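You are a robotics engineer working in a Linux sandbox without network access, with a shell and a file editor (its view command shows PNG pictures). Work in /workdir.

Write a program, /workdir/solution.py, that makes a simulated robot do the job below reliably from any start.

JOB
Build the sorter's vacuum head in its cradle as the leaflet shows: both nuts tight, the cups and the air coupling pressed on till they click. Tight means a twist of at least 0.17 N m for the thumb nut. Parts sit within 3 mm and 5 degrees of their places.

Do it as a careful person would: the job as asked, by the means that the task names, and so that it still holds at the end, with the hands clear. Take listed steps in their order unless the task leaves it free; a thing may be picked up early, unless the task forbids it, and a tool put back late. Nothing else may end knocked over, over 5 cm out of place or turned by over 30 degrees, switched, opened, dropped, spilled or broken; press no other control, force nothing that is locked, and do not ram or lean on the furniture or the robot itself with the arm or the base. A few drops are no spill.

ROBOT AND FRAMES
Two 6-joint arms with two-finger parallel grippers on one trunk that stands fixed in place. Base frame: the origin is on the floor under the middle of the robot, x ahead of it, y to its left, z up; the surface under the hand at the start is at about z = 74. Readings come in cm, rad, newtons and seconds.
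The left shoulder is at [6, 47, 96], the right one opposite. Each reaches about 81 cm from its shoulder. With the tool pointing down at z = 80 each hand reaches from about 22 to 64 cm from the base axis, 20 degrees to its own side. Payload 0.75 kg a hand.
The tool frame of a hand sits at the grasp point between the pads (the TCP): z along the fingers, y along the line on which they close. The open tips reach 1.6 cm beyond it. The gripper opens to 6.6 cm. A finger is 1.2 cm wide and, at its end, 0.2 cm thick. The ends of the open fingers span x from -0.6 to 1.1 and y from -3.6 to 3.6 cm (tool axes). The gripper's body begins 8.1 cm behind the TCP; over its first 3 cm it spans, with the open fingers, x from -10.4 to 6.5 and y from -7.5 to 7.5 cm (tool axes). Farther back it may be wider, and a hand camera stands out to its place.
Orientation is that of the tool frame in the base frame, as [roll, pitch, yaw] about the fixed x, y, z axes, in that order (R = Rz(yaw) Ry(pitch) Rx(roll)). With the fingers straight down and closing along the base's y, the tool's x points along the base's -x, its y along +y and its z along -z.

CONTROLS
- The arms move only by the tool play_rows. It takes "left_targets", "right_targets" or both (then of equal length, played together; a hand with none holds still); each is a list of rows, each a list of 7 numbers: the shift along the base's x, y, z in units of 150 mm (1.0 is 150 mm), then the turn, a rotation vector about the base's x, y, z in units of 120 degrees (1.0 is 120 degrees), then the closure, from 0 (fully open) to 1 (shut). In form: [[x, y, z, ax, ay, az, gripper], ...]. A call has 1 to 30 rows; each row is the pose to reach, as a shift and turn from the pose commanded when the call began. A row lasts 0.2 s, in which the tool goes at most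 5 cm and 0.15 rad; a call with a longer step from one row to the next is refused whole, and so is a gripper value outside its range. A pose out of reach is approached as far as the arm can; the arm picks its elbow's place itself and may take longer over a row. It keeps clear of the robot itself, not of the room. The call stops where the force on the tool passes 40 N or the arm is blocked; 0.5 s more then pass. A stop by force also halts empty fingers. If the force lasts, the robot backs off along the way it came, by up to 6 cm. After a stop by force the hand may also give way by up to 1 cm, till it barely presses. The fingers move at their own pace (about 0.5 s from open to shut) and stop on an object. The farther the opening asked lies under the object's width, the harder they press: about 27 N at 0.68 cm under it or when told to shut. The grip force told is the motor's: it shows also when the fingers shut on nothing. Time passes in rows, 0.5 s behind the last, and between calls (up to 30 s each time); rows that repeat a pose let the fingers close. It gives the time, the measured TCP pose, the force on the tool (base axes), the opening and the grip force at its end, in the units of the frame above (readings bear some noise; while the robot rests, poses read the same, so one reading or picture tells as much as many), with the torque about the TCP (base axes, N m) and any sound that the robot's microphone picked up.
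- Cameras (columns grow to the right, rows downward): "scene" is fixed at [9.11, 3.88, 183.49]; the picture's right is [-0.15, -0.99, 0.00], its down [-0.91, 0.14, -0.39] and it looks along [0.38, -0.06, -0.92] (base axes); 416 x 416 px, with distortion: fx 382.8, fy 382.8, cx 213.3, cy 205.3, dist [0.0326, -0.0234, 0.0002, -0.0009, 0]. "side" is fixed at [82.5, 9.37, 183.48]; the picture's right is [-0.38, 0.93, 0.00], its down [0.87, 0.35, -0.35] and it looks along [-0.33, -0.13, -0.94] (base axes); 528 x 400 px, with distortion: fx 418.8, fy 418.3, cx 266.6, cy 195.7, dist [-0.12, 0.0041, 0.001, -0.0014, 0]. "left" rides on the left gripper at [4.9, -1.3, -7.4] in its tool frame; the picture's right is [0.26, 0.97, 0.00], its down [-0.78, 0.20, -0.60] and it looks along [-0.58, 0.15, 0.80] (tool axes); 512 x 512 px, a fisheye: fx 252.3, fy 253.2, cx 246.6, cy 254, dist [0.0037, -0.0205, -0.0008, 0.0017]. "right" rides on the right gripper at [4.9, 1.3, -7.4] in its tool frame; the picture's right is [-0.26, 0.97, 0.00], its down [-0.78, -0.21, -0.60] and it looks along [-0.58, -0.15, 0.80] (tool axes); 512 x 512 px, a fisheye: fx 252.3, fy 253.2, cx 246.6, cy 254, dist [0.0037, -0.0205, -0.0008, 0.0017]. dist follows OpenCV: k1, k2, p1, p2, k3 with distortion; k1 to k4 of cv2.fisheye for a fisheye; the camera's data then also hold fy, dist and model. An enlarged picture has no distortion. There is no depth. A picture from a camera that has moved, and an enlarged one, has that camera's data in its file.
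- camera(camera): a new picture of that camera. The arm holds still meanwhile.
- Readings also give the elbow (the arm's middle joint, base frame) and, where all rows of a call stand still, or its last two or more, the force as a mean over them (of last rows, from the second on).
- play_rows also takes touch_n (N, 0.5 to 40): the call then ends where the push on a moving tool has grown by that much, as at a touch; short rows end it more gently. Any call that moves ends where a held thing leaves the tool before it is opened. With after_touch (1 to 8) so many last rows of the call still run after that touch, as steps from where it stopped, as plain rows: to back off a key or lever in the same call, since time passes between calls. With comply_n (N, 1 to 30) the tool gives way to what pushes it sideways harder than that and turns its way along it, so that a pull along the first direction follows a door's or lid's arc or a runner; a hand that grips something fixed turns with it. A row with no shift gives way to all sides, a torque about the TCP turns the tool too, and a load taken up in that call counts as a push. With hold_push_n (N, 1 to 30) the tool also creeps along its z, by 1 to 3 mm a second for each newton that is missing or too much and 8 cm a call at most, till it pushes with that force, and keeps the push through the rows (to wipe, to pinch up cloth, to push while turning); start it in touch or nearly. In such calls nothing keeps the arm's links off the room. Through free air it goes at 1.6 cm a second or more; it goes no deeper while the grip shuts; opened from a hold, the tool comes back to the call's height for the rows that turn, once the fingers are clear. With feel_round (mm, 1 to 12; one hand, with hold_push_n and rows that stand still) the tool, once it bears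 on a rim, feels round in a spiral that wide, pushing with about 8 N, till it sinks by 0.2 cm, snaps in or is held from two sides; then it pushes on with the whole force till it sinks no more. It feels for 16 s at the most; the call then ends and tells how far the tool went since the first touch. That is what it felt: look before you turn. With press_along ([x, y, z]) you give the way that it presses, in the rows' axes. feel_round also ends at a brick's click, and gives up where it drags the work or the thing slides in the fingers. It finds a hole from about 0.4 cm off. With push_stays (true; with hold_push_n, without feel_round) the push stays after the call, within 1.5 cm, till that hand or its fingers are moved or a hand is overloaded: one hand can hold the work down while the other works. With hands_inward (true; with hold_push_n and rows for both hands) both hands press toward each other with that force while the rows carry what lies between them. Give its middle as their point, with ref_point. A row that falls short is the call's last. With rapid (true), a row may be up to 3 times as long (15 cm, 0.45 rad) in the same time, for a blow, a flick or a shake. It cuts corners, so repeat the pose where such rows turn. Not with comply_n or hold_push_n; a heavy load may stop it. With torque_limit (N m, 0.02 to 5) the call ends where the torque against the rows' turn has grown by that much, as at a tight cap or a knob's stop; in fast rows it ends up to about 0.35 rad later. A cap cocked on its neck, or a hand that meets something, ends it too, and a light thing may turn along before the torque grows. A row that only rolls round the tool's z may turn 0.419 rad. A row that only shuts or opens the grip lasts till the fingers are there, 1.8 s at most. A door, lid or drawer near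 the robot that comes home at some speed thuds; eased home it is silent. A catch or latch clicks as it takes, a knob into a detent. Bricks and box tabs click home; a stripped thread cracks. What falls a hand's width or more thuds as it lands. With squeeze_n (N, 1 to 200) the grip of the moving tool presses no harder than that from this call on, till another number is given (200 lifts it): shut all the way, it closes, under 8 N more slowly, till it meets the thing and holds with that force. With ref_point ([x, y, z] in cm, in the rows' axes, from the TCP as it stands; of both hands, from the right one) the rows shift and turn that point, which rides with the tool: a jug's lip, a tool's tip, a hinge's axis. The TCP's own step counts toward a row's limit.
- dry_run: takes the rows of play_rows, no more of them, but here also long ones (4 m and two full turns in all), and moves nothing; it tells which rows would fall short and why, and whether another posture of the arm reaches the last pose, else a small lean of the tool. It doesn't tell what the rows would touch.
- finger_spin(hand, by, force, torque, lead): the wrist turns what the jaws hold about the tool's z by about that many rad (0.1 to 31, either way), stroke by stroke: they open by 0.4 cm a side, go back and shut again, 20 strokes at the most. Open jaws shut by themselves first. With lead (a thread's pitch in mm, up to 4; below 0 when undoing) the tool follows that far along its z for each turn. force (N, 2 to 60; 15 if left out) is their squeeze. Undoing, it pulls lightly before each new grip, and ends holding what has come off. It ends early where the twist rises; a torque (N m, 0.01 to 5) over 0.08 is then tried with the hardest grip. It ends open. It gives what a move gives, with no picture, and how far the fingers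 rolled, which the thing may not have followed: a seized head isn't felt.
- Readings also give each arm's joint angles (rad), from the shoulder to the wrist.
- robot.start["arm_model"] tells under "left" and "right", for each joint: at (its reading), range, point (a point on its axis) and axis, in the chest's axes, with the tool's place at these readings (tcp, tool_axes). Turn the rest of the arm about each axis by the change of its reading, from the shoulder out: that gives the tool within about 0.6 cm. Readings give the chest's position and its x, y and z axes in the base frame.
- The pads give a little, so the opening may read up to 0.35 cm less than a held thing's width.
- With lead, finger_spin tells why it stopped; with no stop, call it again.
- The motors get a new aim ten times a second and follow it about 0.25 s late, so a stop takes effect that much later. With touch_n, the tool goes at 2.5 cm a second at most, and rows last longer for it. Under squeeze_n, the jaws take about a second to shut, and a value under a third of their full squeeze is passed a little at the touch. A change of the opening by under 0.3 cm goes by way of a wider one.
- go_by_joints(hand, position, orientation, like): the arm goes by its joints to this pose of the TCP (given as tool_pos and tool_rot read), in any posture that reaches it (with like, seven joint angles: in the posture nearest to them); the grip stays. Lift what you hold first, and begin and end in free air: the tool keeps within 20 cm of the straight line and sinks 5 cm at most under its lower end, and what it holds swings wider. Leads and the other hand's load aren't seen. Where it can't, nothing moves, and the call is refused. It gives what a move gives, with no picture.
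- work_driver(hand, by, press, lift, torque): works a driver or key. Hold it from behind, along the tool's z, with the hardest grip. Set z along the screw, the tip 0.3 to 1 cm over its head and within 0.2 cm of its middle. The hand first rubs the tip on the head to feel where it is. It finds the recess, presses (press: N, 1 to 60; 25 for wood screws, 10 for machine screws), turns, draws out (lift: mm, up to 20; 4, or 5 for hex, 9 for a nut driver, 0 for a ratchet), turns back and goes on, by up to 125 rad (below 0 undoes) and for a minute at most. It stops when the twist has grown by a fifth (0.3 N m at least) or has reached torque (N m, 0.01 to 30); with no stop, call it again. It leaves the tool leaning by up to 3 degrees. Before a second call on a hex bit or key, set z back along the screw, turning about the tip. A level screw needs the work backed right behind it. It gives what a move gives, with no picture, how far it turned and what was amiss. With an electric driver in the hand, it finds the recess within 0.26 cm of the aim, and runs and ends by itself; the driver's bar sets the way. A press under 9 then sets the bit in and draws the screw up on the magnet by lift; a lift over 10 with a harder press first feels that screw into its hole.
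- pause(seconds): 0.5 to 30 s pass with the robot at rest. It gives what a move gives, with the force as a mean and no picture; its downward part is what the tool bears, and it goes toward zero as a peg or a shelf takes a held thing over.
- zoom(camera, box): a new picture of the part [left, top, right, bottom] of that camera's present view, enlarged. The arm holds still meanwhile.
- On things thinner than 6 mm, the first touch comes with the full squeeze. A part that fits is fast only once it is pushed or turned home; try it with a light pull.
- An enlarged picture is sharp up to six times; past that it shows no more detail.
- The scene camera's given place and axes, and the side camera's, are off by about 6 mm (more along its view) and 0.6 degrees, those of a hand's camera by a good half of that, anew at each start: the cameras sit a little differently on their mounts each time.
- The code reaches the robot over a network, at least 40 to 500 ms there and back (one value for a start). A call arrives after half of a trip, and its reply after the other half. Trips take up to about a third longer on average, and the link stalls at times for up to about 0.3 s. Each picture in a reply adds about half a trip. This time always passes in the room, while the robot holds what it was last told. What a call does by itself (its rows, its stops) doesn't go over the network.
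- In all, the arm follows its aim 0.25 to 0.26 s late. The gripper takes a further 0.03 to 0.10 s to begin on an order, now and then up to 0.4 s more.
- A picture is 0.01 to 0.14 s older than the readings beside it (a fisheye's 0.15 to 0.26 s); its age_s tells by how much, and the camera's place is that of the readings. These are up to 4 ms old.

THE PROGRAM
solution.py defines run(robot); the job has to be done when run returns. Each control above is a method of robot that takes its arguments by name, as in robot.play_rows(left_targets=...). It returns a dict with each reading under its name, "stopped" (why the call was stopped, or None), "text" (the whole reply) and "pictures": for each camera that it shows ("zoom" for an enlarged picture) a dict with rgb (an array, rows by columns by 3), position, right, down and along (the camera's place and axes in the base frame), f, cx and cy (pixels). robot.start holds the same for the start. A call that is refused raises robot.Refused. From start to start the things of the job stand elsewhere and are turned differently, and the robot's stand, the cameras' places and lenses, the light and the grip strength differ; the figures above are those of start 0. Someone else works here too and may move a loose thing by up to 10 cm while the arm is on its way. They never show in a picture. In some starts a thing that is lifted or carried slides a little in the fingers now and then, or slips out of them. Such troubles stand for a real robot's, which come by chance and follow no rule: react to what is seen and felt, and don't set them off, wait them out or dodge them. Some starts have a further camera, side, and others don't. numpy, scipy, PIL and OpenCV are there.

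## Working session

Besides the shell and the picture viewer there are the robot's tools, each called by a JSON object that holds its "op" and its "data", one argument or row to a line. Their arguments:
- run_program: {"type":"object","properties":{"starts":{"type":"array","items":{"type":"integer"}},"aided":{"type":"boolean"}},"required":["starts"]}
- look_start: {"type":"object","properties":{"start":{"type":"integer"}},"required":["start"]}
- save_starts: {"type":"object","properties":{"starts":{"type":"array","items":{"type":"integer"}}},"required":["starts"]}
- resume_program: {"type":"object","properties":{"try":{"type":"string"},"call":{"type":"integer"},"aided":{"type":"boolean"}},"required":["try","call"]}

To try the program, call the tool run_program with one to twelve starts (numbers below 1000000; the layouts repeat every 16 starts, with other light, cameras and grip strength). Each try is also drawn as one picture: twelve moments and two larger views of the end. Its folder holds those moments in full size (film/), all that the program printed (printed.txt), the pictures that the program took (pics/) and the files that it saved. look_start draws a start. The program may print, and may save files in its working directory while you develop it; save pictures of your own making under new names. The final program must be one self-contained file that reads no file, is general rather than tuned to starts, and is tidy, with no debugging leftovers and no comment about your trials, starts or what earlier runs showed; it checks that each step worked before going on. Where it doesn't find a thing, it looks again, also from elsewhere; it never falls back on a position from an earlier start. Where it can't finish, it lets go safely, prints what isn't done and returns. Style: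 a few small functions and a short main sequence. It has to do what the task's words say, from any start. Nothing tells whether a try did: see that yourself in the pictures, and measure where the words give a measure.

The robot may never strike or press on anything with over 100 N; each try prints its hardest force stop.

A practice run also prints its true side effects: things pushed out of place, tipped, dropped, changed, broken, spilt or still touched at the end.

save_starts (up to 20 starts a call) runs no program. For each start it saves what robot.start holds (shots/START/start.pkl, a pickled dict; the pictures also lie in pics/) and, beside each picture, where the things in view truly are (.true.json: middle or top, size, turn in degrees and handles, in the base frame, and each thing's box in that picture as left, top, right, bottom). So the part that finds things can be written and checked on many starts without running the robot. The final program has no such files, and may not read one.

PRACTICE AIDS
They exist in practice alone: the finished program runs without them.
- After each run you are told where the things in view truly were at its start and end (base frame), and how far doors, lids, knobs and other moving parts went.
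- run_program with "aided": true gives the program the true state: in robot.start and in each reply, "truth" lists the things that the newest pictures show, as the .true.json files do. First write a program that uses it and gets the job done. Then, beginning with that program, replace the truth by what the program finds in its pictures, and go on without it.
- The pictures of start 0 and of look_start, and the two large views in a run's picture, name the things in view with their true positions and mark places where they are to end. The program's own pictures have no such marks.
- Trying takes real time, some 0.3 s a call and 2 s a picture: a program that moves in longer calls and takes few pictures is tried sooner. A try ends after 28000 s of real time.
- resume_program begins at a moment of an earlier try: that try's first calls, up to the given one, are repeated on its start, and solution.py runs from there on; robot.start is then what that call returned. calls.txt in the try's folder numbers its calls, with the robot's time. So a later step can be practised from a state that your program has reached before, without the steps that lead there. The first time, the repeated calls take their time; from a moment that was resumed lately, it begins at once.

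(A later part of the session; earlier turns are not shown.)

```bash
cd /workdir; cat things.py see.py
```

```text
# ---------------------------------------------------------------- the things, each in its own frame
# z runs up from a thing's underside; long things lie along x, with the air lug towards y.

TABLE, WALL = 74.0, 63.5
HOLES, STUDS, PORT = (-6.9, -2.3, 2.3, 6.9), (-11.8, 11.8), 4.4
PLATE, BLOCK_TOP, KEEPER_TOP = 1.16, 2.6, 3.1

CRADLE = [box((-16, -3.96, 0), (16, 6.5, PLATE), DARK, 0.15),
          box((-1.83, 3.04, PLATE), (1.83, 5.07, PLATE + 0.01), YELLOW),
          *[box((x - half, y - across, PLATE), (x + half, y + across, PLATE + 1.42)) for x, y, half, across in (
              (0, -2.25, 1.9, 0.35), (-13.97, 0, 0.33, 2.6), (13.97, 0, 0.33, 2.6),
              *((x, y, 1.8, 0.35) for x in (-11.5, 11.5) for y in (-2.25, 2.25)))]]
BLOCK = [box((-13.5, -1.8, 0), (13.5, 1.8, BLOCK_TOP), ANY, above=0.1, creases=True),
         box((-1.56, 1.8, 0), (1.56, 5.8, 1.2), ANY, above=0.1, creases=True),
         Lathe([(1.09, 1.2), (1.09, 2.55), (1.04, BLOCK_TOP)], ANY, (0, PORT, 0)),
         *[Disc((x, 0, BLOCK_TOP), 0.625, DARK) for x in HOLES],
         *[Lathe([(0.3, BLOCK_TOP), (0.3, 4.7), (0.2, 4.8)], ANY, (x, 0, 0)) for x in STUDS]]
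KEEPER = [Hull([(x * (13.5 - cut), y * (1.5 - cut), z) for x in (-1, 1) for y in (-1, 1)
                for cut, z in ((0, 0), (0, 0.35), (0.15, 0.5))], RED),
          *[Disc((x, 0, 0.5), 0.46, -RED) for x in HOLES], *[Disc((x, 0, 0.5), 0.36, -RED) for x in STUDS]]
RACK = [box((-12, -1.47, 0), (12, 1.47, 2.0), DARK)]
STAND = [box((-8.6, -2.2, -1.6), (8.6, 2.2, -1.0))]
LEAFLET = [Hull([(x, y, z) for x in (-21, 21) for y, z in ((0, 0), (13.2, 26.5), (19.3, 0))])]
COUPLING = [Lathe([(0.32, 0), (0.4, 0.08), (0.4, 1.25)], ANY), Lathe([(0.9, 1.25), (0.9, 3.88), (0.8, 3.98)], BLUE),
            Lathe([(0.656, 3.98), (0.656, 4.3)], ANY)]
STEM = [Lathe([(0.55, 0), (0.6, 0.05), (0.6, 1.75), (0.38, 1.75), (0.38, 5.68), (0.28, 5.8)], YELLOW)]
NUT = [Lathe([(0.68, 0), (0.68, 0.9), (1.27, 0.9), (1.27, 2.15), (1.22, 2.2)], DARK),
       Disc((0, 0, 0), 0.33, DARK), Disc((0, 0, 2.2), 0.33, DARK)]
CUP = [Lathe([(0.905, 0), (0.905, 1.2), (1.26, 1.59), (0.85, 2.07), (1.46, 2.6)], GREEN)]


def fingers(width):
    """The visible ends of the fingers, in the tool frame."""
    corners = [(x, y, 1.61) for x in (-0.15, 0.84) for y in (0, 0.17)]
    corners += [(1.33, 0.34, -1.75), (-1.37, 0.34, -1.75), (1.51, 1.67, -1.75), (-1.37, 1.67, -1.75)]
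    return [Hull(np.add(corners, [0, width / 2, 0]) * [1, side, 1], DARK, above=-1) for side in (1, -1)]


def whole_fingers(width):
    """All of the fingers that can hide something from the hand's camera."""
    blade = [(x, y, 1.75) for x in (-0.25, 0.94) for y in (-0.08, 0.25)]
    blade += [(1.9, 0.4, -4.2), (-2.9, 0.5, -5.5), (2.1, 2.7, -4.2), (-2.9, 3.2, -5.5)]
    root = [(x, y, z) for y in (0.3, 3.2)
            for x, z in ((1.7, -3.2), (2.9, -4.0), (3.2, -5.2), (2.6, -9), (-2.9, -9), (-2.9, -5))]
    return [Hull(np.add(part, [0, width / 2, 0]) * [1, side, 1]) for side in (1, -1) for part in (blade, root)]


def hand_points(width):
    """Points all over the hand, in the tool frame: the fingers, the body, the cameras on it and the wrist."""
    def sheet(a, b, c, d, count):
        u, v = (t.reshape(-1, 1) for t in np.meshgrid(np.linspace(0, 1, count[0]), np.linspace(0, 1, count[1])))
        return (1 - v) * ((1 - u) * a + u * b) + v * ((1 - u) * c + u * d)

    finger = np.vstack([sheet((-0.15, 0, 1.61), (0.84, 0, 1.61), (-2.9, 0.5, -5.5), (2.1, 0.5, -5.5), (5, 15)),
                        sheet((-0.15, 0.17, 1.61), (0.84, 0.17, 1.61), (-2.9, 3.2, -5.5), (2.1, 3.2, -5.5), (5, 15)),
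                        sheet((2.9, 0.3, -4), (2.9, 3.2, -4), (3.2, 0.3, -5.3), (3.2, 3.2, -5.3), (4, 2))]) + [0, width / 2, 0]
    return np.vstack([finger, finger * [1, -1, 1],
                      sheet((-3, -7.5, -8.1), (-3, 7.5, -8.1), (3, -7.5, -8.1), (3, 7.5, -8.1), (12, 5)),
                      sheet((4, -2.6, -6.8), (4, 2.6, -6.8), (6.6, -2.6, -8.3), (6.6, 2.6, -8.3), (5, 4)),
                      sheet((-10.4, -2.1, -9.4), (-10.4, 2.1, -9.4), (-6.2, -2.1, -11.3), (-6.2, 2.1, -11.3), (4, 4)),
                      sheet((-4, -4, -22), (-4, 4, -22), (4, -4, -22), (4, 4, -22), (2, 2))])


PINCH = np.array([0.33, 0, 1.05])

# coats: which paints cover which solids; floor: the height it is found at; slant: of its axis when it lies on its side.
Kind = collections.namedtuple('Kind', 'solids coats width pinch floor slant', defaults=(0, 0, 0, None))
KINDS = {'cradle': Kind(CRADLE, {'black': CRADLE[:1], 'yellow': CRADLE[1:2]}),
         'rack': Kind(RACK, {'black': RACK}),
         'stand': Kind(STAND, {'black': STAND}),
         'leaflet': Kind(LEAFLET, {'silver black': LEAFLET}),
         'block': Kind(BLOCK, {'silver': BLOCK[:3]}, 3.6, 2.3),
         'keeper': Kind(KEEPER, {'red': KEEPER[:1]}, 3.0, 0.3, floor=1.6),
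         'coupling': Kind(COUPLING, {'blue': COUPLING[1:2], 'blue silver black': COUPLING}, 1.8, 2.8, slant=0),
         'stem': Kind(STEM, {'yellow': STEM}, 0.76, 3.8, floor=0.4, slant=-3),
         'nut': Kind(NUT, {'black silver': NUT}, 2.5, 1.65, slant=0),
         'cup': Kind(CUP, {'green': CUP}, 2.9, 1.8, slant=12)}


def corners(solids):
    return np.vstack([piece for solid in solids for piece in solid.pieces])


def attitudes(name):
    """The ways in which a thing can rest, as poses about the point under its middle."""
    kind = KINDS[name]
    if kind.slant is None:
        return [frame(kind.floor * UP, rz(a)) for a in np.radians(np.arange(0, 360, 3))]
    points, poses = corners(kind.solids), [frame(kind.floor * UP)]
    lying = [rz(a) @ ry(np.radians(90 - kind.slant)) for a in np.radians(np.arange(0, 360, 15))]
    for R in lying + [ry(np.pi)] * (name in ('nut', 'cup')):
        poses.append(frame([*-(R @ points.mean(axis=0))[:2], -(points @ R[2]).min()], R))
    return poses


class Thing:
    def __init__(self, name, pose):
        self.name, self.pose, self.fixed = name, pose, False
        self.solids, self.coats, self.width, self.pinch = KINDS[name][:4]
        self.round = KINDS[name].slant is not None
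        self.limits = corners(self.solids).min(axis=0), corners(self.solids).max(axis=0)
        self.points = np.array(list(itertools.product(*(np.linspace(a, b, int(b - a) // 2 + 2) for a, b in zip(*self.limits)))))

    @property
    def at(self):
        return self.pose[:3, 3]

    @property
    def middle(self):
        return carry(self.pose, corners(self.solids).mean(axis=0))


def clearance(points, things):
    """The smallest distance from the points to any of the things, or to the walls at the table's ends."""
    least = min(20.0, WALL - np.abs(points[:, 1]).max())
    for thing in things:
        P = carry(inv(thing.pose), points)
        P = P[norm(P - np.clip(P, *thing.limits), axis=1) < least]
        least = min([least, *(solid.distance(P).min() for solid in thing.solids)]) if len(P) else least
    return least


def gripped(at, R):
    """The tool pose with the middle of the pads at a point."""
    return frame(at, R) @ frame(-PINCH)


# ---------------------------------------------------------------- finding things by their paint

# Green over red, blue over green, and brightness: as logarithms, against the table's colour.
PAINTS = {'table': (0, 0, -.1), 'black': (.1, .16, -.9), 'silver': (.1, .16, .1), 'green': (.85, -.2, -.4),
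          'blue': (.35, .8, -.4), 'red': (-1.1, -.1, -.5), 'yellow': (-.2, -.7, -.3)}


def table_colour(view):
    grid = np.stack(np.meshgrid(np.arange(28, 60.), np.arange(-50, 50.), TABLE), axis=-1)[:, :, 0]
    uv = view.pixels(grid)
    colours = view.colours(uv)[view.shows(uv)]
    warmth = colours[:, 0] - colours[:, 2]
    return np.median(colours[warmth >= np.percentile(warmth, 30)], axis=0)


class Chart:
    """A picture laid flat just above the table, round a point, and sorted by paint."""

    def __init__(self, view, near, half, pixel):
        self.eye, self.pixel, self.corner = view.pose[:3, 3], pixel, np.r_[near[:2] - half, TABLE + 1.5]
        steps = np.arange(0, 2 * half, pixel)
        X = self.corner + np.stack(np.meshgrid(steps, steps, 0), axis=-1)[:, :, 0]
        uv = view.pixels(X)
        seen = view.shows(uv, 0)
        for solids, place in view.screens:
            for solid in solids:
                seen[seen] = ~solid.hides(carry(inv(place), X[seen]), carry(inv(place), self.eye))
        r, g, b = np.log((view.colours(uv) + 8) / (view.table + 8)).transpose(2, 0, 1)
        unlike = [(g - r - u) ** 2 + (b - g - v) ** 2 + ((r + g + b) / 3 - w) ** 2 / 16 for u, v, w in PAINTS.values()]
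        self.paint = np.argmin(unlike, axis=0) * seen

    def cover(self, solids, pose):
        """The silhouette of solids."""
        shape = np.zeros(self.paint.shape, np.uint8)
        for piece in (piece for solid in solids for piece in solid.pieces):
            rays = carry(pose, piece) - self.eye
            flat = self.eye - self.corner + rays * (self.corner[2] - self.eye[2]) / np.minimum(rays[:, 2:], -1)
            cv2.fillConvexPoly(shape, cv2.convexHull((16 * flat[:, :2] / self.pixel).astype(np.int32)), 1, shift=4)
        return shape

    def grown(self, shape, by):
        return cv2.dilate(shape, np.ones((2 * round(by / self.pixel) + 1,) * 2))

    def unexplained(self, paints, known):
        """Where these paints show and no known thing accounts for them."""
        taken = np.zeros(self.paint.shape, np.uint8)
        for thing in known:
            for coat, solids in thing.coats.items():
                if set(coat.split()) & set(paints.split()):
                    taken |= self.cover(solids, thing.pose)
        shown = np.isin(self.paint, [list(PAINTS).index(paint) for paint in paints.split()])
        return (shown & (self.grown(taken, 0.4) == 0)).astype(np.float32)


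def spot(view, name, known, near, half, pixel):
    """Each way in which a thing may rest near a point, with how well its silhouette fits, best first."""
    kind, near = KINDS[name], np.r_[near[:2], TABLE]
    size = max(norm(corners(solids), axis=1).max() for solids in kind.coats.values())
    chart, play, fits = Chart(view, near, half + size + 1, pixel), round(half / pixel), []
    masks = [chart.unexplained(paints, known) for paints in kind.coats]
    for attitude in attitudes(name) if masks[0].any() else ():
        pose = frame(near) @ attitude
        shapes = [chart.cover(solids, pose) for solids in kind.coats.values()]
        rims = [chart.grown(shape, 0.5 + size / 15) for shape in shapes]
        x, y, w, h = cv2.boundingRect(np.max(rims, axis=0))
        left, top = max(x - play, 0), max(y - play, 0)
        if all(shape.any() for shape in shapes):
            fit = sum(cv2.matchTemplate(mask[top:y + h + play, left:x + w + play], (2 * shape - np.float32(rim))[y:y + h, x:x + w],
                                        cv2.TM_CCORR) / shape.sum() for mask, shape, rim in zip(masks, shapes, rims))
            _, score, _, (u, v) = cv2.minMaxLoc(fit / len(masks))
            fits.append((score - 0.12 * (attitude[2, 2] < 0.9), frame([(left + u - x) * pixel, (top + v - y) * pixel, 0]) @ pose))
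    return sorted(fits, key=lambda fit: -fit[0]) or [(0.0, frame(near))]


def square(near, half):
    return np.array([(near[0] + x, near[1] + y, TABLE) for x in (-half, half) for y in (-half, half)])


class Camera:
    """shift corrects the place that the camera is said to have."""

    def __init__(self, robot, name):
        self.robot, self.name, self.lens = robot, name, View(robot.start['pictures'][name])
        self.shift, self.table = np.zeros(3), table_colour(self.lens)

    def look(self, points=None, margin=25):
        """A picture, enlarged round the given points."""
        if points is None:
            view = View(self.robot.camera(camera=self.name)['pictures'][self.name])
        else:
            uv = self.lens.pixels(points)
            half = np.clip(np.ptp(uv, axis=0).max() / 2 + margin, 45, 170)
            middle = np.clip((uv.min(axis=0) + uv.max(axis=0)) / 2, half, self.lens.size - half)
            view = View(self.robot.zoom(camera=self.name, box=[int(v) for v in (*middle - half, *middle + half)])['pictures']['zoom'])
        view.pose, view.table = frame(self.shift) @ view.pose, self.table
        return view


def find(name, sights, known):
    """The best fit for a thing in any sight: a picture with the middle and half the side of the square to search."""
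    large = KINDS[name].slant is None
    pixel = 0.5 if large else 0.2
    fits = [(*spot(view, name, known, near, half, pixel)[0], view) for view, near, half in sights]
    _, pose, view = max(fits, key=lambda fit: fit[0])
    score, pose = spot(view, name, known, pose[:3, 3] if large else Thing(name, pose).middle, 2, pixel / 2)[0]
    return Thing(name, pose), score
```

```bash
cd /workdir; cat arm.py plan.py
```

```text
# ---------------------------------------------------------------- the arms

SAG, FRICTION = np.array([[0, 22, 9, 0, 1, 0], [2, 17, 7, 3, 4, 2]]) / 1000
WRIST_STIFFNESS = 10.4


class Trouble(Exception):
    """A step did not work."""


def reachable(hand, pose, offsets=0.0, spare=0.0):
    """Whether the joints keep clear of their limits and of the wrist's dead point."""
    q = ik(hand, pose) - offsets
    return q[1] < 1.2 - spare and q[2] > 0.42 and abs(q[3]) < 2.0 and 0.25 < q[4] < 2.1 and abs(q[5]) < 2.9


def spaced(poses, stride, swing):
    """Thin a dense path out to rows that start and end gently."""
    steps = [max(norm(g[:3]) / stride, norm(g[3:]) / swing) for g in map(gap, poses, poses[1:])]
    way = np.r_[0, np.cumsum(steps)]
    count = int(way[-1]) + 2
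    pace = np.minimum(np.minimum(np.arange(count) + 1, count - np.arange(count)) / 2, 1)
    return [poses[i] for i in np.minimum(np.searchsorted(way, way[-1] * np.cumsum(pace) / pace.sum() - 1e-9), len(steps))]


def line(start, goal, count=100):
    x = gap(start, goal)
    return [nudged(start, t * x) for t in np.linspace(0, 1, count + 1)]


class Arm:
    """An arm and its camera. Poses are true ones: the readings corrected by the joints' offsets."""

    def __init__(self, robot, hand):
        self.robot, self.hand, self.reading = robot, hand, robot.start
        self.offsets, self.load, self.closure = np.zeros(6), np.zeros(6), 0.0
        self.camera, self.sounds = Camera(robot, hand), ''
        self.mount = self.told_mount = inv(tool(hand, robot.start)) @ self.camera.lens.pose
        self.relax()

    @property
    def angles(self):
        return ik(self.hand, tool(self.hand, self.reading)) + self.offsets

    @property
    def pose(self):
        return fk(self.hand, self.angles)

    @property
    def width(self):
        return self.reading[self.hand + '_width']

    @property
    def force(self):
        return np.array(self.reading[self.hand + '_wrist_force'])

    @property
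    def twist(self):
        """The torque of the last joint, from how far it lags behind its command."""
        return WRIST_STIFFNESS * (ik(self.hand, self.command) + self.offsets - self.angles)[5]

    def reaches(self, pose, spare=0.0):
        return reachable(self.hand, pose, self.offsets, spare)

    def order(self, pose):
        """The command that brings the soft joints to rest at a pose, allowing for weight and friction."""
        q = ik(self.hand, pose)
        moving = ((q - self.turning) * self.ways > 0) | (np.abs(q - self.turning) > 0.004)
        self.ways[moving], self.turning[moving] = np.sign(q - self.turning)[moving], q[moving]
        reach = norm((pose[:3, 3] - shoulder(self.hand))[:2]) / 60
        lag = (SAG - FRICTION * self.ways) * [1, reach, 1, 1, 1, 1] + self.load
        self.goal = pose
        return fk(self.hand, q - self.offsets - lag)

    def relax(self):
        """Command the pose that the arm is in: it stops pressing, and later rows start from a known command."""
        self.ways, self.turning = np.zeros(6), self.angles
        self.command = command = self.order(self.pose)
        try:
            self.reading = self.robot.go_by_joints(
                hand=self.hand, position=command[:3, 3].tolist(), like=self.reading[self.hand + '_joint angles'],
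                orientation=Rotation.from_matrix(command[:3, :3]).as_euler('xyz').tolist())
        except self.robot.Refused:
            note('relax refused')  #D
            self.command = tool(self.hand, self.reading)

    def play(self, poses, bear=0.0, **options):
        """Pass through poses, one a row, with the command lower by bear; gives the reason if it was stopped."""
        for first in range(0, len(poses), 25):
            commands = [raised(self.order(pose), -bear) for pose in poses[first:first + 25]]
            here, self.command = self.command, commands[-1]
            rows = [[*(c - here)[:3, 3] / 15, *rotvec(c[:3, :3] @ here[:3, :3].T) / np.radians(120), self.closure] for c in commands]
            try:
                self.reading = reply = self.robot.play_rows(**{self.hand + '_targets': np.array(rows).tolist()}, **options)
            except self.robot.Refused as refusal:
                self.relax()
                raise Trouble(f'a move of the {self.hand} arm was refused: {refusal}')
            self.sounds += str(reply.get('heard', ''))
            self.last = reply  #D
            stopped = reply['stopped'] or 'out of reach' in reply['text'] and 'out of reach'
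            if stopped or 'hold_push_n' in options:
                self.relax()
                break
        return stopped

    def follow(self, path, stride):
        stopped = self.play(spaced(path, stride, 0.1))
        if stopped:
            raise Trouble(f'the {self.hand} arm did not get there: {stopped}')

    def slide(self, goal, stride=2.0):
        """Move along a straight line."""
        self.follow(line(self.goal, goal), stride)

    def swing(self, *postures):
        """Move by the joints."""
        starts = (ik(self.hand, self.goal), *postures)
        self.follow([fk(self.hand, q) for a, b in zip(starts, postures) for q in np.linspace(a, b, 200)], 2.6)

    def lower(self, goal):
        """Come down to a pose, taking out the joints' lag on the way."""
        self.slide(raised(goal, min(1.2, (self.goal - goal)[2, 3] / 2)))
        self.weigh()
        self.slide(goal, stride=1.0)

    def roll(self, angle, step=0.4, **options):
        """Turn the last joint alone."""
        count = int(abs(angle) / step) + 1
        return self.play([self.goal @ frame(R=rz(a)) for a in np.linspace(0, angle, count + 1)], **options)

    def travel(self, goal, things, load=(), margin=2.5):
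        """Go to a pose, no higher and no further drawn in than the things in the way ask for."""
        points = np.array([*hand_points(self.width), *load])
        start, end = ik(self.hand, self.goal), ik(self.hand, goal)

        def room(q):
            P = carry(fk(self.hand, q), points)
            return min(clearance(P, things), P[:, 2].min() - TABLE)

        def drawn(q, up, back):
            return np.r_[ik(self.hand, frame(rz(q[0]) @ [-back, 0, up]) @ fk(self.hand, q))[:3], q[3:]]

        margin = min(margin, room(start) - 0.3, room(end) - 0.3)
        for detour in ((0, 0), (3, 0.5), (3, 5), (6, 1.5), (6, 10), (10, 4), (10, 15), (20, 12)):
            stops = [start, drawn(start, *detour), drawn(end, *detour), end]
            if all(room(q) > margin for a, b, n in zip(stops, stops[1:], (5, 18, 5)) for q in np.linspace(a, b, n)):
                break
        self.swing(*stops[1:])

    def park(self, things):
        home = fk(self.hand, [0.3 * SIDE[self.hand], -0.7, 2.15, 0, 1.6, 0])
        if norm(gap(self.goal, home)) > 2:
            self.travel(home, things, margin=6)

    def weigh(self, share=1.0):
        """In free air, take what the joints are off by as due to the load."""
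        self.load = np.clip(self.load + share * (self.angles - ik(self.hand, self.goal)), -0.08, 0.08)

    def grip(self, width, **options):
        self.closure = float(np.clip(1 - width / 6.6, 0, 1))
        return self.play([self.goal], **options)

    def look(self, points=None, margin=25):
        """A picture from the hand, enlarged round the given points."""
        self.camera.lens.pose = self.pose @ self.mount
        view = self.camera.look(points, margin)
        view.angles = ik(self.hand, view.pose @ inv(self.told_mount))
        view.pose = fk(self.hand, view.angles + self.offsets) @ self.mount
        view.screens = [(whole_fingers(self.width), view.pose @ inv(self.mount))]
        return view


def find_mount(arm):
    """Where the camera really sits on the hand, from the outline of the fingers."""
    view = arm.look(carry(arm.pose, [(0.3, y, 1) for y in (-3.6, 3.6)]))
    view.screens = []
    arm.mount = inv(locate([view], fingers(arm.width), arm.pose, [0.4] * 3 + [0.005] * 3, reach=0.9).pose) @ view.pose


def edge_score(view, rows, pose):
    uv, normal = in_picture(view, pose, rows)
    drop = view.colours((uv - 5 * normal)[None])[0] - view.colours((uv + 5 * normal)[None])[0]
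    return np.sum(np.clip(np.sum(drop * rows[:, 9:12], axis=1), -30, 60) * view.shows(uv))


def sight_cradle(arm, cradle):
    """Measure the cradle from the hand, which may still be turned some degrees from where it is read."""
    view = arm.look()
    rows = visible_edges(view, CRADLE, cradle, 0.8)
    guesses = [view.pose @ frame(R=turn(t)) @ inv(view.pose) @ cradle for t in itertools.product(np.arange(-0.15, 0.16, 0.03), repeat=3)]
    guesses.sort(key=lambda guess: -edge_score(view, rows, guess))
    fixes = [locate([view], CRADLE, guess, [3] * 3 + [0.1] * 3, reach=1.8, step=0.4) for guess in guesses[:5]]
    pose, share, information = max(fixes, key=lambda fix: fix.share)
    weight = np.linalg.cholesky(inv(inv(information) + np.diag(np.repeat([0.05, 0.002], 3) ** 2))).T
    return (arm, view.angles, inv(view.pose) @ pose, weight), share


def fit_offsets(arms, sightings, cradle):
    """Set the joints' offsets that explain all sightings of the cradle, and give its place."""
    spread = np.r_[np.tile([0.03, 0.02, 0.03, 0.06, 0.03, 0.06], 2), 2, 2, 0.03]

    def errors_and_place(x):
        for arm, offsets in zip(arms, x[:12].reshape(2, 6)):
            arm.offsets = offsets.copy()
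        place = nudged(cradle, np.r_[x[12:14], 0, 0, 0, x[14]])
        errors = [weight @ gap(seen, inv(fk(arm.hand, q + arm.offsets) @ arm.mount) @ place) for arm, q, seen, weight in sightings]
        return np.concatenate([*errors, x / spread]), place

    best = least_squares(lambda x: errors_and_place(x)[0], np.zeros(15), x_scale=spread, loss='soft_l1', f_scale=2)
    return errors_and_place(best.x)[1]


def aimed(arm, target, distance, turned, tilt, roll):
    """The tool pose that points at a target from a distance."""
    side = SIDE[arm.hand]
    R = lean(heading(arm.hand, target) + turned * side, tilt, roll * side)
    return frame(target - distance * R[:, 2], R)


def calibrate(arms, cradle):
    """Find what each arm's readings are off by, looking at the cradle from several postures."""
    sightings = []
    for arm in arms:
        for posture in ((20, 0, 40, 0), (13, 35, 38, 0), (13, -35, 38, 0), (13, 20, 32, 160)):
            arm.travel(aimed(arm, carry(cradle, (0, 1, 0)), *posture), [], margin=12)
            sighting, share = sight_cradle(arm, cradle)
            note('sight', arm.hand, '%.2f' % share)  #D
            if share > 0.8:
                sightings.append(sighting)
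        arm.park([])
    return fit_offsets(arms, sightings, cradle)


# ---------------------------------------------------------------- choosing grasps and routes

HOVER = 5.0
Leg = collections.namedtuple('Leg', 'cost arm grasp source target')


def grasps(part):
    """Tool poses in a part's frame."""
    if part.round:
        return [gripped(part.pinch * UP, lean(0, tilt)) for tilt in range(-180, 180, 5)]
    offset, tilt = {'block': (-0.6, 40), 'keeper': (-7.5, 33)}[part.name]
    return [gripped((offset, 0, part.pinch), lean(0, tilt, 180)),
            *(gripped(part.pinch * UP, lean(0, tilt, roll)) for tilt in (-15, 0, 15) for roll in (0, 180))]


def stances(part, pose):
    """The frames of a resting part that a grasp may refer to; the fingers close along their y."""
    if not part.round:
        turns = [0, np.pi] if part.name == 'keeper' else [0]
    elif abs(pose[2, 2]) > 0.7:
        turns = np.radians(np.arange(0, 360, 10)) + np.arctan2(pose[0, 1], pose[0, 0])
    else:
        turns = np.array([0, np.pi]) + np.arctan2(pose[2, 1], pose[2, 0])
    return [pose @ frame(R=rz(a)) for a in turns]


def strain(arm, pose):
    """How awkward a tool pose is for an arm."""
    tilt = np.arccos(np.clip(-pose[2, 2], -1, 1))
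    if tilt > 1.0 or not (arm.reaches(pose, 0.01) and arm.reaches(raised(pose, HOVER))):
        return np.inf
    q = np.abs(ik(arm.hand, pose) - arm.offsets)
    margins = [q[1] - 1.14, 0.85 - q[2], 0.45 - q[4], q[5] - 2.6]
    return 0.5 * tilt + 0.15 * q[3] + 0.08 * q[5] + np.maximum(margins, 0) @ [10, 2, 2, 2]


def holds(arms, part, pose, things, play, choice=None):
    """For each arm and grasp that suits a part at a pose: the cost, and the best stance."""
    points, frames, found = hand_points(part.width + play), stances(part, pose), {}
    for arm, (index, grasp) in itertools.product(arms, enumerate(choice or grasps(part))):
        best = np.inf
        for cost, stance in sorted(((strain(arm, stance @ grasp), stance) for stance in frames), key=lambda option: option[0]):
            if cost >= best:
                break
            P = carry(stance @ grasp, points)
            room = min(clearance(P, things), (P[:, 2] - TABLE + 1.5 * (points[:, 2] > -1) - 0.3).min(), 1.2)
            if room > 0 and cost + 1.2 - room < best:
                best = cost + 1.2 - room
                found[arm, index] = best, stance
    return found


def rests(part, things):
    """Poses on free stretches of the table where a part can be put down to be taken anew."""
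    size = norm(part.points, axis=1).max()
    for anchor in ((39, 0), (42, -28), (42, 28)):
        spots = [np.array([anchor[0] + x, anchor[1] + y, TABLE]) for x in range(-6, 7, 3) for y in range(-12, 13, 3)]
        at = max(spots, key=lambda p: min(clearance(p[None] + UP, things), size + 3) - 0.15 * norm(p[:2] - anchor))
        for attitude in attitudes(part.name)[::2 if part.round else 10]:
            pose = frame(at) @ attitude
            pose = raised(pose, TABLE - carry(pose, corners(part.solids))[:, 2].min())
            if clearance(carry(pose, part.points), things) > 1.5:
                yield pose


def easiest(part, sources, targets, after=0.0):
    """The cheapest leg between two sets of holds."""
    arm, index = key = min(sources.keys() & targets.keys(), key=lambda k: sources[k][0] + targets[k][0], default=(None, 0))
    if arm is None:
        return Leg(np.inf, None, None, None, None)
    return Leg(sources[key][0] + targets[key][0] + 1.5 + after, arm, index, sources[key][1], targets[key][1])


def route(arms, parts, goal, things):
    """Choose one of the parts and the first leg of its way to a goal; tell also whether that leg ends there."""
    def others(part):
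        return [thing for thing in things if thing is not part]

    sources = {part: holds(arms, part, part.pose, others(part), 1.4) for part in parts}
    targets = holds(arms, parts[0], goal, [thing for thing in things if thing not in parts], 0.8)
    options = [(part, easiest(part, sources[part], targets), True) for part in parts]
    if min(leg.cost for _, leg, _ in options) > 4.5:
        stops = [holds(arms, parts[0], pose, others(parts[0]), 1.4) for pose in rests(parts[0], others(parts[0]))]
        costs = [easiest(parts[0], stop, targets).cost for stop in stops]
        costs = [min(cost, *(easiest(parts[0], stop, *onward).cost for onward in zip(stops, costs))) for stop, cost in zip(stops, costs)]
        options += [(part, easiest(part, sources[part], *onward), False) for part in parts for onward in zip(stops, costs)]
    part, leg, last = min(options, key=lambda option: option[1].cost)
    if leg.cost == np.inf:
        raise Trouble(f'no way to take the {part.name} to its place')
    return part, leg._replace(grasp=grasps(part)[leg.grasp]), last
```

```bash
cd /workdir; cat job.py
```

```text
# ---------------------------------------------------------------- handling a part

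# rise: how far above its seat a part first meets it; push: in newtons; clicks: whether it snaps home;
# enough: from how far above its seat it drops home when let go.
Fit = collections.namedtuple('Fit', 'rise push clicks enough')
FITS = {'block': Fit(1.42, 8, False, 0.6), 'coupling': Fit(1.2, 12, True, 0), 'stem': Fit(1.8, 7, False, 1.2),
        'keeper': Fit(4.0, 6, False, 2.8), 'nut': Fit(1.1, 6, False, 0.5), 'cup': Fit(1.2, 14, True, 0)}
THREAD = 0.6


def without(things, *those):
    return [thing for thing in things if thing not in those]


def inspect(arm, part, things):
    """Measure how a loose part rests, from close by."""
    others, guesses = without(things, part), [(0.03, part.pose)]
    view = arm.look(carry(part.pose, part.points) if part.round else None, 55)
    if part.round:
        fits = spot(view, part.name, others, part.middle, 2.5, 0.08)
        if fits[0][0] < 0.2:
            raise Trouble(f'the {part.name} is not where it was')
        for attitude in (1, 0, -1):
            guesses += [(0.5 * (score - fits[0][0]), pose) for score, pose in fits if round(pose[2, 2]) == attitude][:2]
    results = []
    for bonus, guess in guesses:
        up = guess[2, :3] ** 2
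        pose, share, _ = locate([view], part.solids, guess, [*(0.7 - 0.67 * up), *(0.004 + 0.1 * up)], others, 0.8)
        results.append((share + bonus, pose))
    share, pose = max(results, key=lambda result: result[0])
    note('inspect', part.name, show(wgap(part.pose, pose)), ' '.join('%.2f%s' % (s, 'LU^'[[0, -1, 1].index(round(p[2, 2]))]) for s, p in results), 'spot %.2f' % (fits[0][0] if part.round else 0)); snap([view], [(part.solids, pose)], 'inspect')  #D
    if share < 0.5:
        raise Trouble(f'the {part.name} is not where it was')
    part.pose = pose


def take(arm, part, stance, grasp):
    """Grip a part and lift it; gives its frame in the tool's."""
    pose = stance @ grasp
    pose = raised(pose, max(0, TABLE + 0.05 - carry(pose, hand_points(0))[:, 2].min()))
    arm.grip(part.width + 1.4, squeeze_n=200)
    arm.slide(raised(pose, HOVER))
    arm.lower(pose)
    say(arm, 'down', pose)  #D
    arm.grip(0)
    say(arm, 'shut', pose)  #D
    if not 0.55 * part.width < arm.width < part.width + 0.3:
        raise Trouble(f'the fingers missed the {part.name}')
    held = inv(arm.pose) @ stance
    held[1, 3] = 0
    arm.slide(raised(pose, HOVER + 1))
    arm.weigh()
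    return held


def check_grip(arm, part):
    if arm.width < 0.4 * part.width:
        raise Trouble(f'the {part.name} slipped out of the fingers')


def bring(arm, part, held, pose, things):
    arm.travel(pose @ inv(held), without(things, part), carry(held, part.points))
    check_grip(arm, part)


def let_go(arm, part):
    arm.load[:] = 0
    arm.relax()
    arm.grip(max(arm.width, part.width) + 0.8)
    arm.slide(raised(arm.goal, HOVER))
    arm.grip(6.6)


def put_down(arm, part, held, pose, things):
    bring(arm, part, held, raised(pose, HOVER), things)
    arm.lower(raised(pose, -0.1) @ inv(held))
    say(arm, 'put', pose @ inv(held))  #D
    part.pose = pose
    let_go(arm, part)


def lay_aside(arm, part, held, things):
    """Put a held part down on a free stretch of the table."""
    others = without(things, part)
    options = [hold for pose in rests(part, others) for hold in holds([arm], part, pose, others, 1.0, [inv(held)]).values()]
    if options:
        put_down(arm, part, held, min(options, key=lambda option: option[0])[1], things)


# ---------------------------------------------------------------- fitting a part, under the eyes of both hands

def watch(arm, seat, things):
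    """Bring a hand to where its camera sees a seat from the side."""
    towards = heading(arm.hand, seat[:3, 3])
    arm.travel(frame(seat[:3, 3] + rz(np.radians(towards)) @ [-17, 0, 10.5], lean(towards, 20)), things)


def stereo(arms, part, seat, things):
    """Both hands' pictures of a part and its seat, their places corrected by what is built so far."""
    built = [thing for thing in things if thing.fixed and thing.name in FITS and thing is not part] or things[:1]
    solids = [Placed(solid, inv(seat) @ thing.pose) for thing in built for solid in thing.solids]
    around = np.vstack([carry(part.pose, part.points), carry(seat, list(itertools.product((-2, 2), (-2, 2), (-2, 2))))])
    views = [arm.look(around if part.round else None, 15) for arm in arms]
    for view, other in zip(views, arms[::-1]):
        view.screens.append((whole_fingers(other.width), other.pose))
        seen = locate([view], solids, seat, [0.15] * 3 + [0.002] * 3, [part], 0.5, 0.12)
        note('   base %.2f' % seen.share, show(wgap(seat, seen.pose)))  #D
        if seen.share > 0.4:
            view.move(seat @ inv(seen.pose))
    _built[:] = solids, seat  #D
    return views, built


def best_fix(views, part, guesses, spread, things, reach):
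    fix = max((locate(views, part.solids, guess, spread, things, reach) for guess in guesses), key=lambda fix: fix.share)
    snap(views, [(part.solids, fix.pose), tuple(_built)], 'measure')  #D
    return fix


def holding(arm, held, pose):
    """The tool pose that brings a held part to a pose, set as straight as the arm's reach allows."""
    goal = pose @ inv(held)
    swing = rotvec(arm.goal[:3, :3] @ goal[:3, :3].T)
    poses = [frame(pose[:3, 3], turn(part * swing) @ pose[:3, :3]) @ inv(held) for part in np.linspace(0, 1, 11)]
    return next((pose for pose in poses if arm.reaches(pose) and arm.reaches(raised(pose, -1.5))), poses[-1])


def line_up(arms, part, held, pose, seat, things):
    """Hold a part at a pose, and measure how it sits in the fingers until that is settled."""
    arm = arms[0]
    slip = [0.4, 0.15, 0.4, 0.03, 0.12, 0.005] if part.round else [0.5, 0.15, 0.3, 0.03, 0.1, 0.015]
    for _ in range(3):
        check_grip(arm, part)
        part.pose = arm.pose @ held
        views, built = stereo(arms, part, seat, things)
        fix = best_fix(views, part, [part.pose], slip, built, 0.8)
        if fix.share < 0.6:
            shifts = [frame(PINCH + [x, 0, z], ry(a)) @ frame(-PINCH) for x, z in ((0, 0), (0, 0.8), (-0.8, 0), (0.8, 0))
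                      for a in np.arange(-2, 3) * (0.25 if part.round else 0.1)]
            fix = best_fix(views, part, [arm.pose @ shift @ held for shift in shifts], slip, built, 0.6)
        change, held = gap(held, inv(arm.pose) @ fix.pose), inv(arm.pose) @ fix.pose
        note('line_up %.2f' % fix.share, show(change))  #D
        if fix.share < 0.4:
            raise Trouble(f'the {part.name} has shifted in the fingers')
        if norm(change[:3]) < 0.6 and norm(change[3:]) < 0.07:
            break
        arm.slide(holding(arm, held, pose))
    return held


def press(arm, part, feel):
    """Press the held part down, if asked feeling for the way in; tells whether it clicked."""
    rise, push, _, _ = FITS[part.name]
    arm.sounds = ''
    arm.ways = np.clip((ik(arm.hand, raised(arm.goal, -1)) - ik(arm.hand, arm.goal)) / 0.005, -1, 1)
    arm.turning = ik(arm.hand, arm.goal)
    if feel:
        arm.play([arm.goal] * 3, hold_push_n=push, press_along=[0, 0, -1], feel_round=3)
    else:
        arm.play([arm.goal] * int(6 + 3 * rise), hold_push_n=push, press_along=[0, 0, -1])
    check_grip(arm, part)
    return 'snap' in arm.sounds or 'click' in arm.sounds


def insert(arms, part, held, seat, things):
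    """Bring a held part into its seat. It comes down on a slant, so that no joint stands still in its friction,
    and a little short, since pressing makes the arm reach out."""
    arm, (rise, _, clicks, enough) = arms[0], FITS[part.name]
    outward = rz(np.radians(heading(arm.hand, seat[:3, 3])))
    far, near, rim = (frame(outward @ [-0.1 - 0.4 * up, 0.35 * SIDE[arm.hand] * up, up + rise + 0.2]) @ seat for up in (3, 1.3, 0))
    bring(arm, part, held, far, things)
    watch(arms[1], seat, without(things, part))
    for attempt in range(6):
        held = line_up(arms, part, held, far, seat, things)
        arm.slide(holding(arm, held, near), stride=1.0)
        arm.weigh()
        arm.slide(holding(arm, held, rim), stride=1.0)
        say_part(arm, 'near', held, raised(seat, rise + 0.2))  #D
        clicked = press(arm, part, feel=(attempt + clicks) % 2)
        say_part(arm, 'pressed', held, seat)  #D
        height = (arm.pose @ held - seat)[2, 3]
        if clicked if clicks else height < enough:
            part.pose = seat
            return
        arm.slide(raised(arm.goal, rise + 1 - height))
        arm.slide(holding(arm, held, far))
    raise Trouble(f'the {part.name} does not go in')


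def find_at_seat(arms, part, seat, things):
    """Measure a part that sits in or on its seat; tells whether it is there."""
    part.pose = raised(seat, 0.3)
    views, built = stereo(arms, part, seat, things)
    guesses = [raised(seat, z) for z in np.arange(0, FITS[part.name].rise + 0.8, 0.5)]
    part.pose, share, _ = best_fix(views, part, guesses, [0.2, 0.2, 0.3, 0.04, 0.04, 0.005], built, 0.35)
    note('seated', part.name, '%.2f' % share, show(gap(seat, part.pose)))  #D
    return share > 0.45


def sits(part, seat, above=0.0):
    off = gap(seat, part.pose)
    return norm(off[:2]) < 0.3 and off[2] < above + 0.22 and norm(off[3:5]) < 0.08


# ---------------------------------------------------------------- turning a nut

def nut_hold(arm, seat, roll):
    """The tool pose that rolls about a nut's middle, as upright as the arm can be without stretching fully."""
    at = seat[:3, 3] + 1.95 * UP
    poses = [frame(at, lean(heading(arm.hand, at), tilt) @ rz(roll)) @ frame(-0.9 * UP) for tilt in range(6, 16)]
    return next((pose for pose in poses if arm.reaches(pose, 0.02) and ik(arm.hand, pose)[2] > 0.62), poses[-1])


def straddle(arm, seat, roll):
    """Open the fingers and set them round the nut anew."""
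    arm.grip(3.5)
    arm.slide(raised(arm.goal, max(0, (nut_hold(arm, seat, roll) - arm.goal)[2, 3] + 2)))
    arm.roll(roll - ik(arm.hand, arm.goal)[5])
    arm.slide(raised(nut_hold(arm, seat, roll), 2))
    arm.lower(nut_hold(arm, seat, roll))
    arm.ways[:5] = 0
    say(arm, 'straddle', arm.goal)  #D


def run_down(arm, seat):
    """Turn a nut with light strokes until the twist rises."""
    straddle(arm, seat, -1.3)
    for stroke in range(30):
        arm.grip(0, squeeze_n=10)
        if arm.width < 1.5:
            raise Trouble('the fingers missed the nut')
        stopped = arm.roll(2.6, 0.2, torque_limit=0.22)
        say(arm, 'stroke %d twist %.2f' % (stroke, arm.twist), arm.goal, arm.last)  #D
        if stopped or arm.twist > 0.17:
            return
        arm.grip(3.5)
        arm.weigh([0.5] * 5 + [0])
        arm.roll(-2.6)
    raise Trouble('the nut does not run down')


def firm_up(arm, seat):
    """Twist a nut in small steps with a hard grip; tells whether it held out against well over the twist asked for."""
    straddle(arm, seat, -0.4)
    arm.grip(0, squeeze_n=24)
    twists = []
    while len(twists) < 6 or len(twists) < 16 and max(twists[-3:]) > 0.25:
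        if arm.roll(0.05) or arm.width < 1.5:
            break
        twists.append(arm.twist)
        if np.sum(np.greater(twists, 0.3)) >= 4:
            break
    note('firm', np.round(twists, 2))  #D
    arm.relax()
    return np.sum(np.greater(twists, 0.3)) >= 4


def tighten(arm, nut, seat, things):
    arm.travel(raised(nut_hold(arm, seat, -1.3), 2.5), without(things, nut))
    for _ in range(5):
        run_down(arm, seat)
        if firm_up(arm, seat):
            return let_go(arm, nut)
    raise Trouble('the nut does not get tight')


# ---------------------------------------------------------------- the work bench

LOOSE = ['keeper', 'block', 'coupling'] + 4 * ['stem'] + 4 * ['cup'] + 2 * ['nut']


class Bench:
    """The robot, and what it knows of the things in front of it."""

    def __init__(self, robot):
        self.arms, self.things = [Arm(robot, hand) for hand in SIDE], []
        self.cameras = [Camera(robot, name) for name in ('scene', 'side') if name in robot.start['pictures']]

    def named(self, name, fixed=True):
        return [thing for thing in self.things if thing.name == name and thing.fixed == fixed]

    def clear(self, but=None):
        for arm in without(self.arms, but):
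            arm.park(self.things)

    def room_sights(self):
        wide = [(camera.look(), np.array([55, 0]), 45) for camera in self.cameras]
        return wide, [(camera.look(square(near, 16), 6), np.array(near), 16)
                      for camera in self.cameras for near in itertools.product((38, 70), (-48, -16, 16, 48))]

    def hand_sights(self):
        sights = []
        for arm in self.arms:
            for x, y in ((38, 40), (62, 36), (50, 16), (36, 8)):
                near = np.array([x, y * SIDE[arm.hand], TABLE])
                arm.travel(aimed(arm, near, 26, 0, 15, 0), self.things, margin=6)
                sights.append((arm.look(), near, 20))
            arm.park(self.things)
        return sights

    def set_up(self):
        """Find the cradle, and by it correct the arms and the cameras."""
        self.clear()
        for arm in self.arms:
            find_mount(arm)
        fits = [find('cradle', [(camera.look(), np.array([55, 0]), 45)], []) for camera in self.cameras]
        cradle, score = max(fits, key=lambda fit: fit[1])
        if score < 0.5:
            cradle, score = find('cradle', self.hand_sights(), [])
        if score < 0.4:
            raise Trouble('the cradle is not to be seen')
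        cradle = Thing('cradle', calibrate(self.arms, cradle.pose))
        for camera, (seen, score) in zip(self.cameras, fits):
            camera.shift = (cradle.at - seen.at) * (score > 0.5)
        note('cradle', cradle.at, [c.shift for c in self.cameras], [np.degrees(a.offsets).round(1) for a in self.arms])  #D
        cradle.fixed, self.things = True, [cradle]
        self.survey()
        return cradle

    def survey(self, needed=None, doubt=False):
        """Find all loose parts anew; the hands look too where the room's cameras leave doubt."""
        self.clear()
        wide, near = self.room_sights()
        if not self.sort_out(wide, near, needed) or doubt:
            sights = self.hand_sights()
            self.sort_out(wide + sights, near + sights, needed)

    def sort_out(self, wide, near, needed):
        """Find the parts in the sights; tells whether the ones needed were found."""
        self.things = [thing for thing in self.things if thing.fixed]
        wanted, missing = collections.Counter(LOOSE) - collections.Counter(thing.name for thing in self.things), set()
        self.furnish('leaflet', wide, carry(self.things[0].pose, (0, 25, 0)), 16)
        for name in wanted.elements():
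            part, score = find(name, wide if KINDS[name].slant is None else near, self.things)
            note('found', name, part.at, '%.2f' % score, 'up %.1f' % part.pose[2, 2], 'yaw %.0f' % np.degrees(np.arctan2(part.pose[1, 0], part.pose[0, 0])))  #D
            if score < 0.42:
                missing.add(name)
                continue
            self.things.append(part)
            if name == 'keeper' and not self.named('stand'):
                self.things.append(Thing('stand', part.pose))
                self.things[-1].fixed = True
            if name == 'stem':
                self.furnish('rack', wide, part.at, 12)
        return needed not in missing if needed else not missing

    def furnish(self, name, wide, near, half):
        """Find something that stays where it is, unless it is known already."""
        if not self.named(name):
            thing, score = find(name, [(view, near, half) for view, _, _ in wide], self.things)
            note('furnish', name, thing.at, '%.2f' % score)  #D
            thing.fixed = True
            if score > 0.45:
                self.things.append(thing)

    def back_off(self):
        """Open the hands, lift them and take them out of the way."""
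        for arm in sorted(self.arms, key=lambda arm: arm.closure):
            for _ in range(3):
                try:
                    arm.load[:] = 0
                    if arm.closure:
                        arm.grip(min(arm.width + 1, 6.6), squeeze_n=200)
                        arm.slide(raised(arm.goal, 4))
                        arm.grip(6.6)
                    arm.park(self.things)
                    break
                except Trouble as trouble:
                    print(trouble)

    def tipped(self, seat):
        """The block's seat, tipped towards the robot as far as the left arm needs to reach it."""
        grasp = grasps(Thing('block', seat))[0]
        poses = [seat @ frame((0, -1.8, 0), turn([a, 0, 0])) @ frame((0, 1.8, 0)) for a in np.radians(np.arange(11))]
        return next((pose for pose in poses if self.arms[0].reaches(pose @ grasp, 0.01)), poses[-1])

    def move(self, parts, seat):
        """Take one of the parts a leg further towards its seat; gives the part, and whether it has got there."""
        goal = self.tipped(seat) if parts[0].name == 'block' else raised(seat, THREAD * (parts[0].name == 'nut'))
        part, (_, arm, grasp, source, target), last = route(self.arms, parts, goal, self.things)
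        note('route', part.name, part.at, arm.hand, 'tilt %.0f' % np.degrees(np.arccos(-(source @ grasp)[2, 2])), np.degrees(ik(arm.hand, source @ grasp)).round(), '->', target[:3, 3], np.degrees(ik(arm.hand, target @ grasp)).round(), last, '%.1f' % _)  #D
        self.clear(but=arm)
        arm.travel(raised(source @ grasp, HOVER), self.things)
        inspect(arm, part, self.things)
        stance = min(stances(part, part.pose), key=lambda stance: norm(gap(source, stance)[3:]))
        off = gap(source, stance)
        if norm(off[:3]) > 1.5 or norm(off[3:]) > 0.25 or not arm.reaches(stance @ grasp):
            return part, False
        held = take(arm, part, stance, grasp)
        if not last:
            put_down(arm, part, held, target, self.things)
            return part, False
        try:
            insert([arm, *without(self.arms, arm)], part, held, target, self.things)
        except Trouble:
            if arm.width > 0.4 * part.width:
                self.clear(but=arm)
                arm.slide(raised(arm.goal, 3))
                lay_aside(arm, part, held, self.things)
            raise
        let_go(arm, part)
        return part, True

    def deliver(self, parts, seat):
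        """Bring one of the parts to its seat."""
        for _ in range(8):
            part, there = self.move(parts, seat)
            if there and not find_at_seat(self.arms, part, seat, self.things):
                raise Trouble(f'the {part.name} is not to be seen at its place')
            if there and sits(part, seat, THREAD * (part.name == 'nut')):
                return part
            parts = [part]
        raise Trouble(f'the {part.name} does not get to its place')

    def screw_down(self, nut, seat):
        arm = min(self.arms, key=lambda arm: norm(nut.at - shoulder(arm.hand)))
        watch(without(self.arms, arm)[0], seat, self.things)
        tighten(arm, nut, seat, self.things)
        if not (find_at_seat(self.arms, nut, seat, self.things) and sits(nut, seat)):
            raise Trouble('the nut is not down on the keeper')

    def recover(self, name, seat, doubt):
        """Look where things are after a trouble; gives the part that is at the seat, if there is one."""
        part = Thing(name, seat)
        for arm in self.arms:
            watch(arm, seat, self.things)
        if not find_at_seat(self.arms, part, seat, self.things):
            return self.survey(name, doubt)
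        part.fixed = True
        self.things.append(part)
        self.survey()
        part.fixed = False
        return part

    def fit(self, name, base, at):
        """Bring a part of this name to its seat on a base, and see that it is there."""
        seat, part = base.pose @ frame(at), None
        for troubles in range(5):
            try:
                part = troubles and self.recover(name, seat, doubt=troubles > 2)
                if not self.named(name, fixed=False):
                    raise Trouble(f'no {name} is to be seen')
                if not part or FITS[name].clicks or not sits(part, seat, THREAD * (name == 'nut')):
                    part = self.deliver([part] if part else self.named(name, fixed=False), seat)
                if name == 'nut':
                    self.screw_down(part, seat)
                part.pose, part.fixed = part.pose if name == 'block' else seat, True
                return part
            except Trouble as trouble:
                print(trouble)
                self.back_off()
        raise Trouble(f'a {name} could not be brought to its place')


def build(bench):
    cradle = bench.set_up()
    checkpoint(bench, 'setup')  #D
    block = bench.fit('block', cradle, (0, 0, PLATE))
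    checkpoint(bench, 'block')  #D
    bench.fit('coupling', block, (0, PORT, 1.45))
    checkpoint(bench, 'coupling')  #D
    for x in HOLES:
        bench.fit('stem', block, (x, 0, 0.8))
        checkpoint(bench, 'stem')  #D
    bench.fit('keeper', block, (0, 0, BLOCK_TOP))
    checkpoint(bench, 'keeper')  #D
    for x in STUDS:
        bench.fit('nut', block, (x, 0, KEEPER_TOP))
        checkpoint(bench, 'nut')  #D
    for x in HOLES:
        bench.fit('cup', block, (x, 0, 5.4))
        checkpoint(bench, 'cup')  #D


def run(robot):
    robot = Timed(robot)  #D
    bench = Bench(robot)
    try:
        build(bench)
        print('The vacuum head is built.')
    except Trouble as trouble:
        print(f'The vacuum head is not finished: {trouble}.')
    except Enough: pass  #D
    except Exception: import traceback; note(traceback.format_exc()); print('CRASH')  #D
    finally: finish(robot)  #D
    bench.back_off()
```

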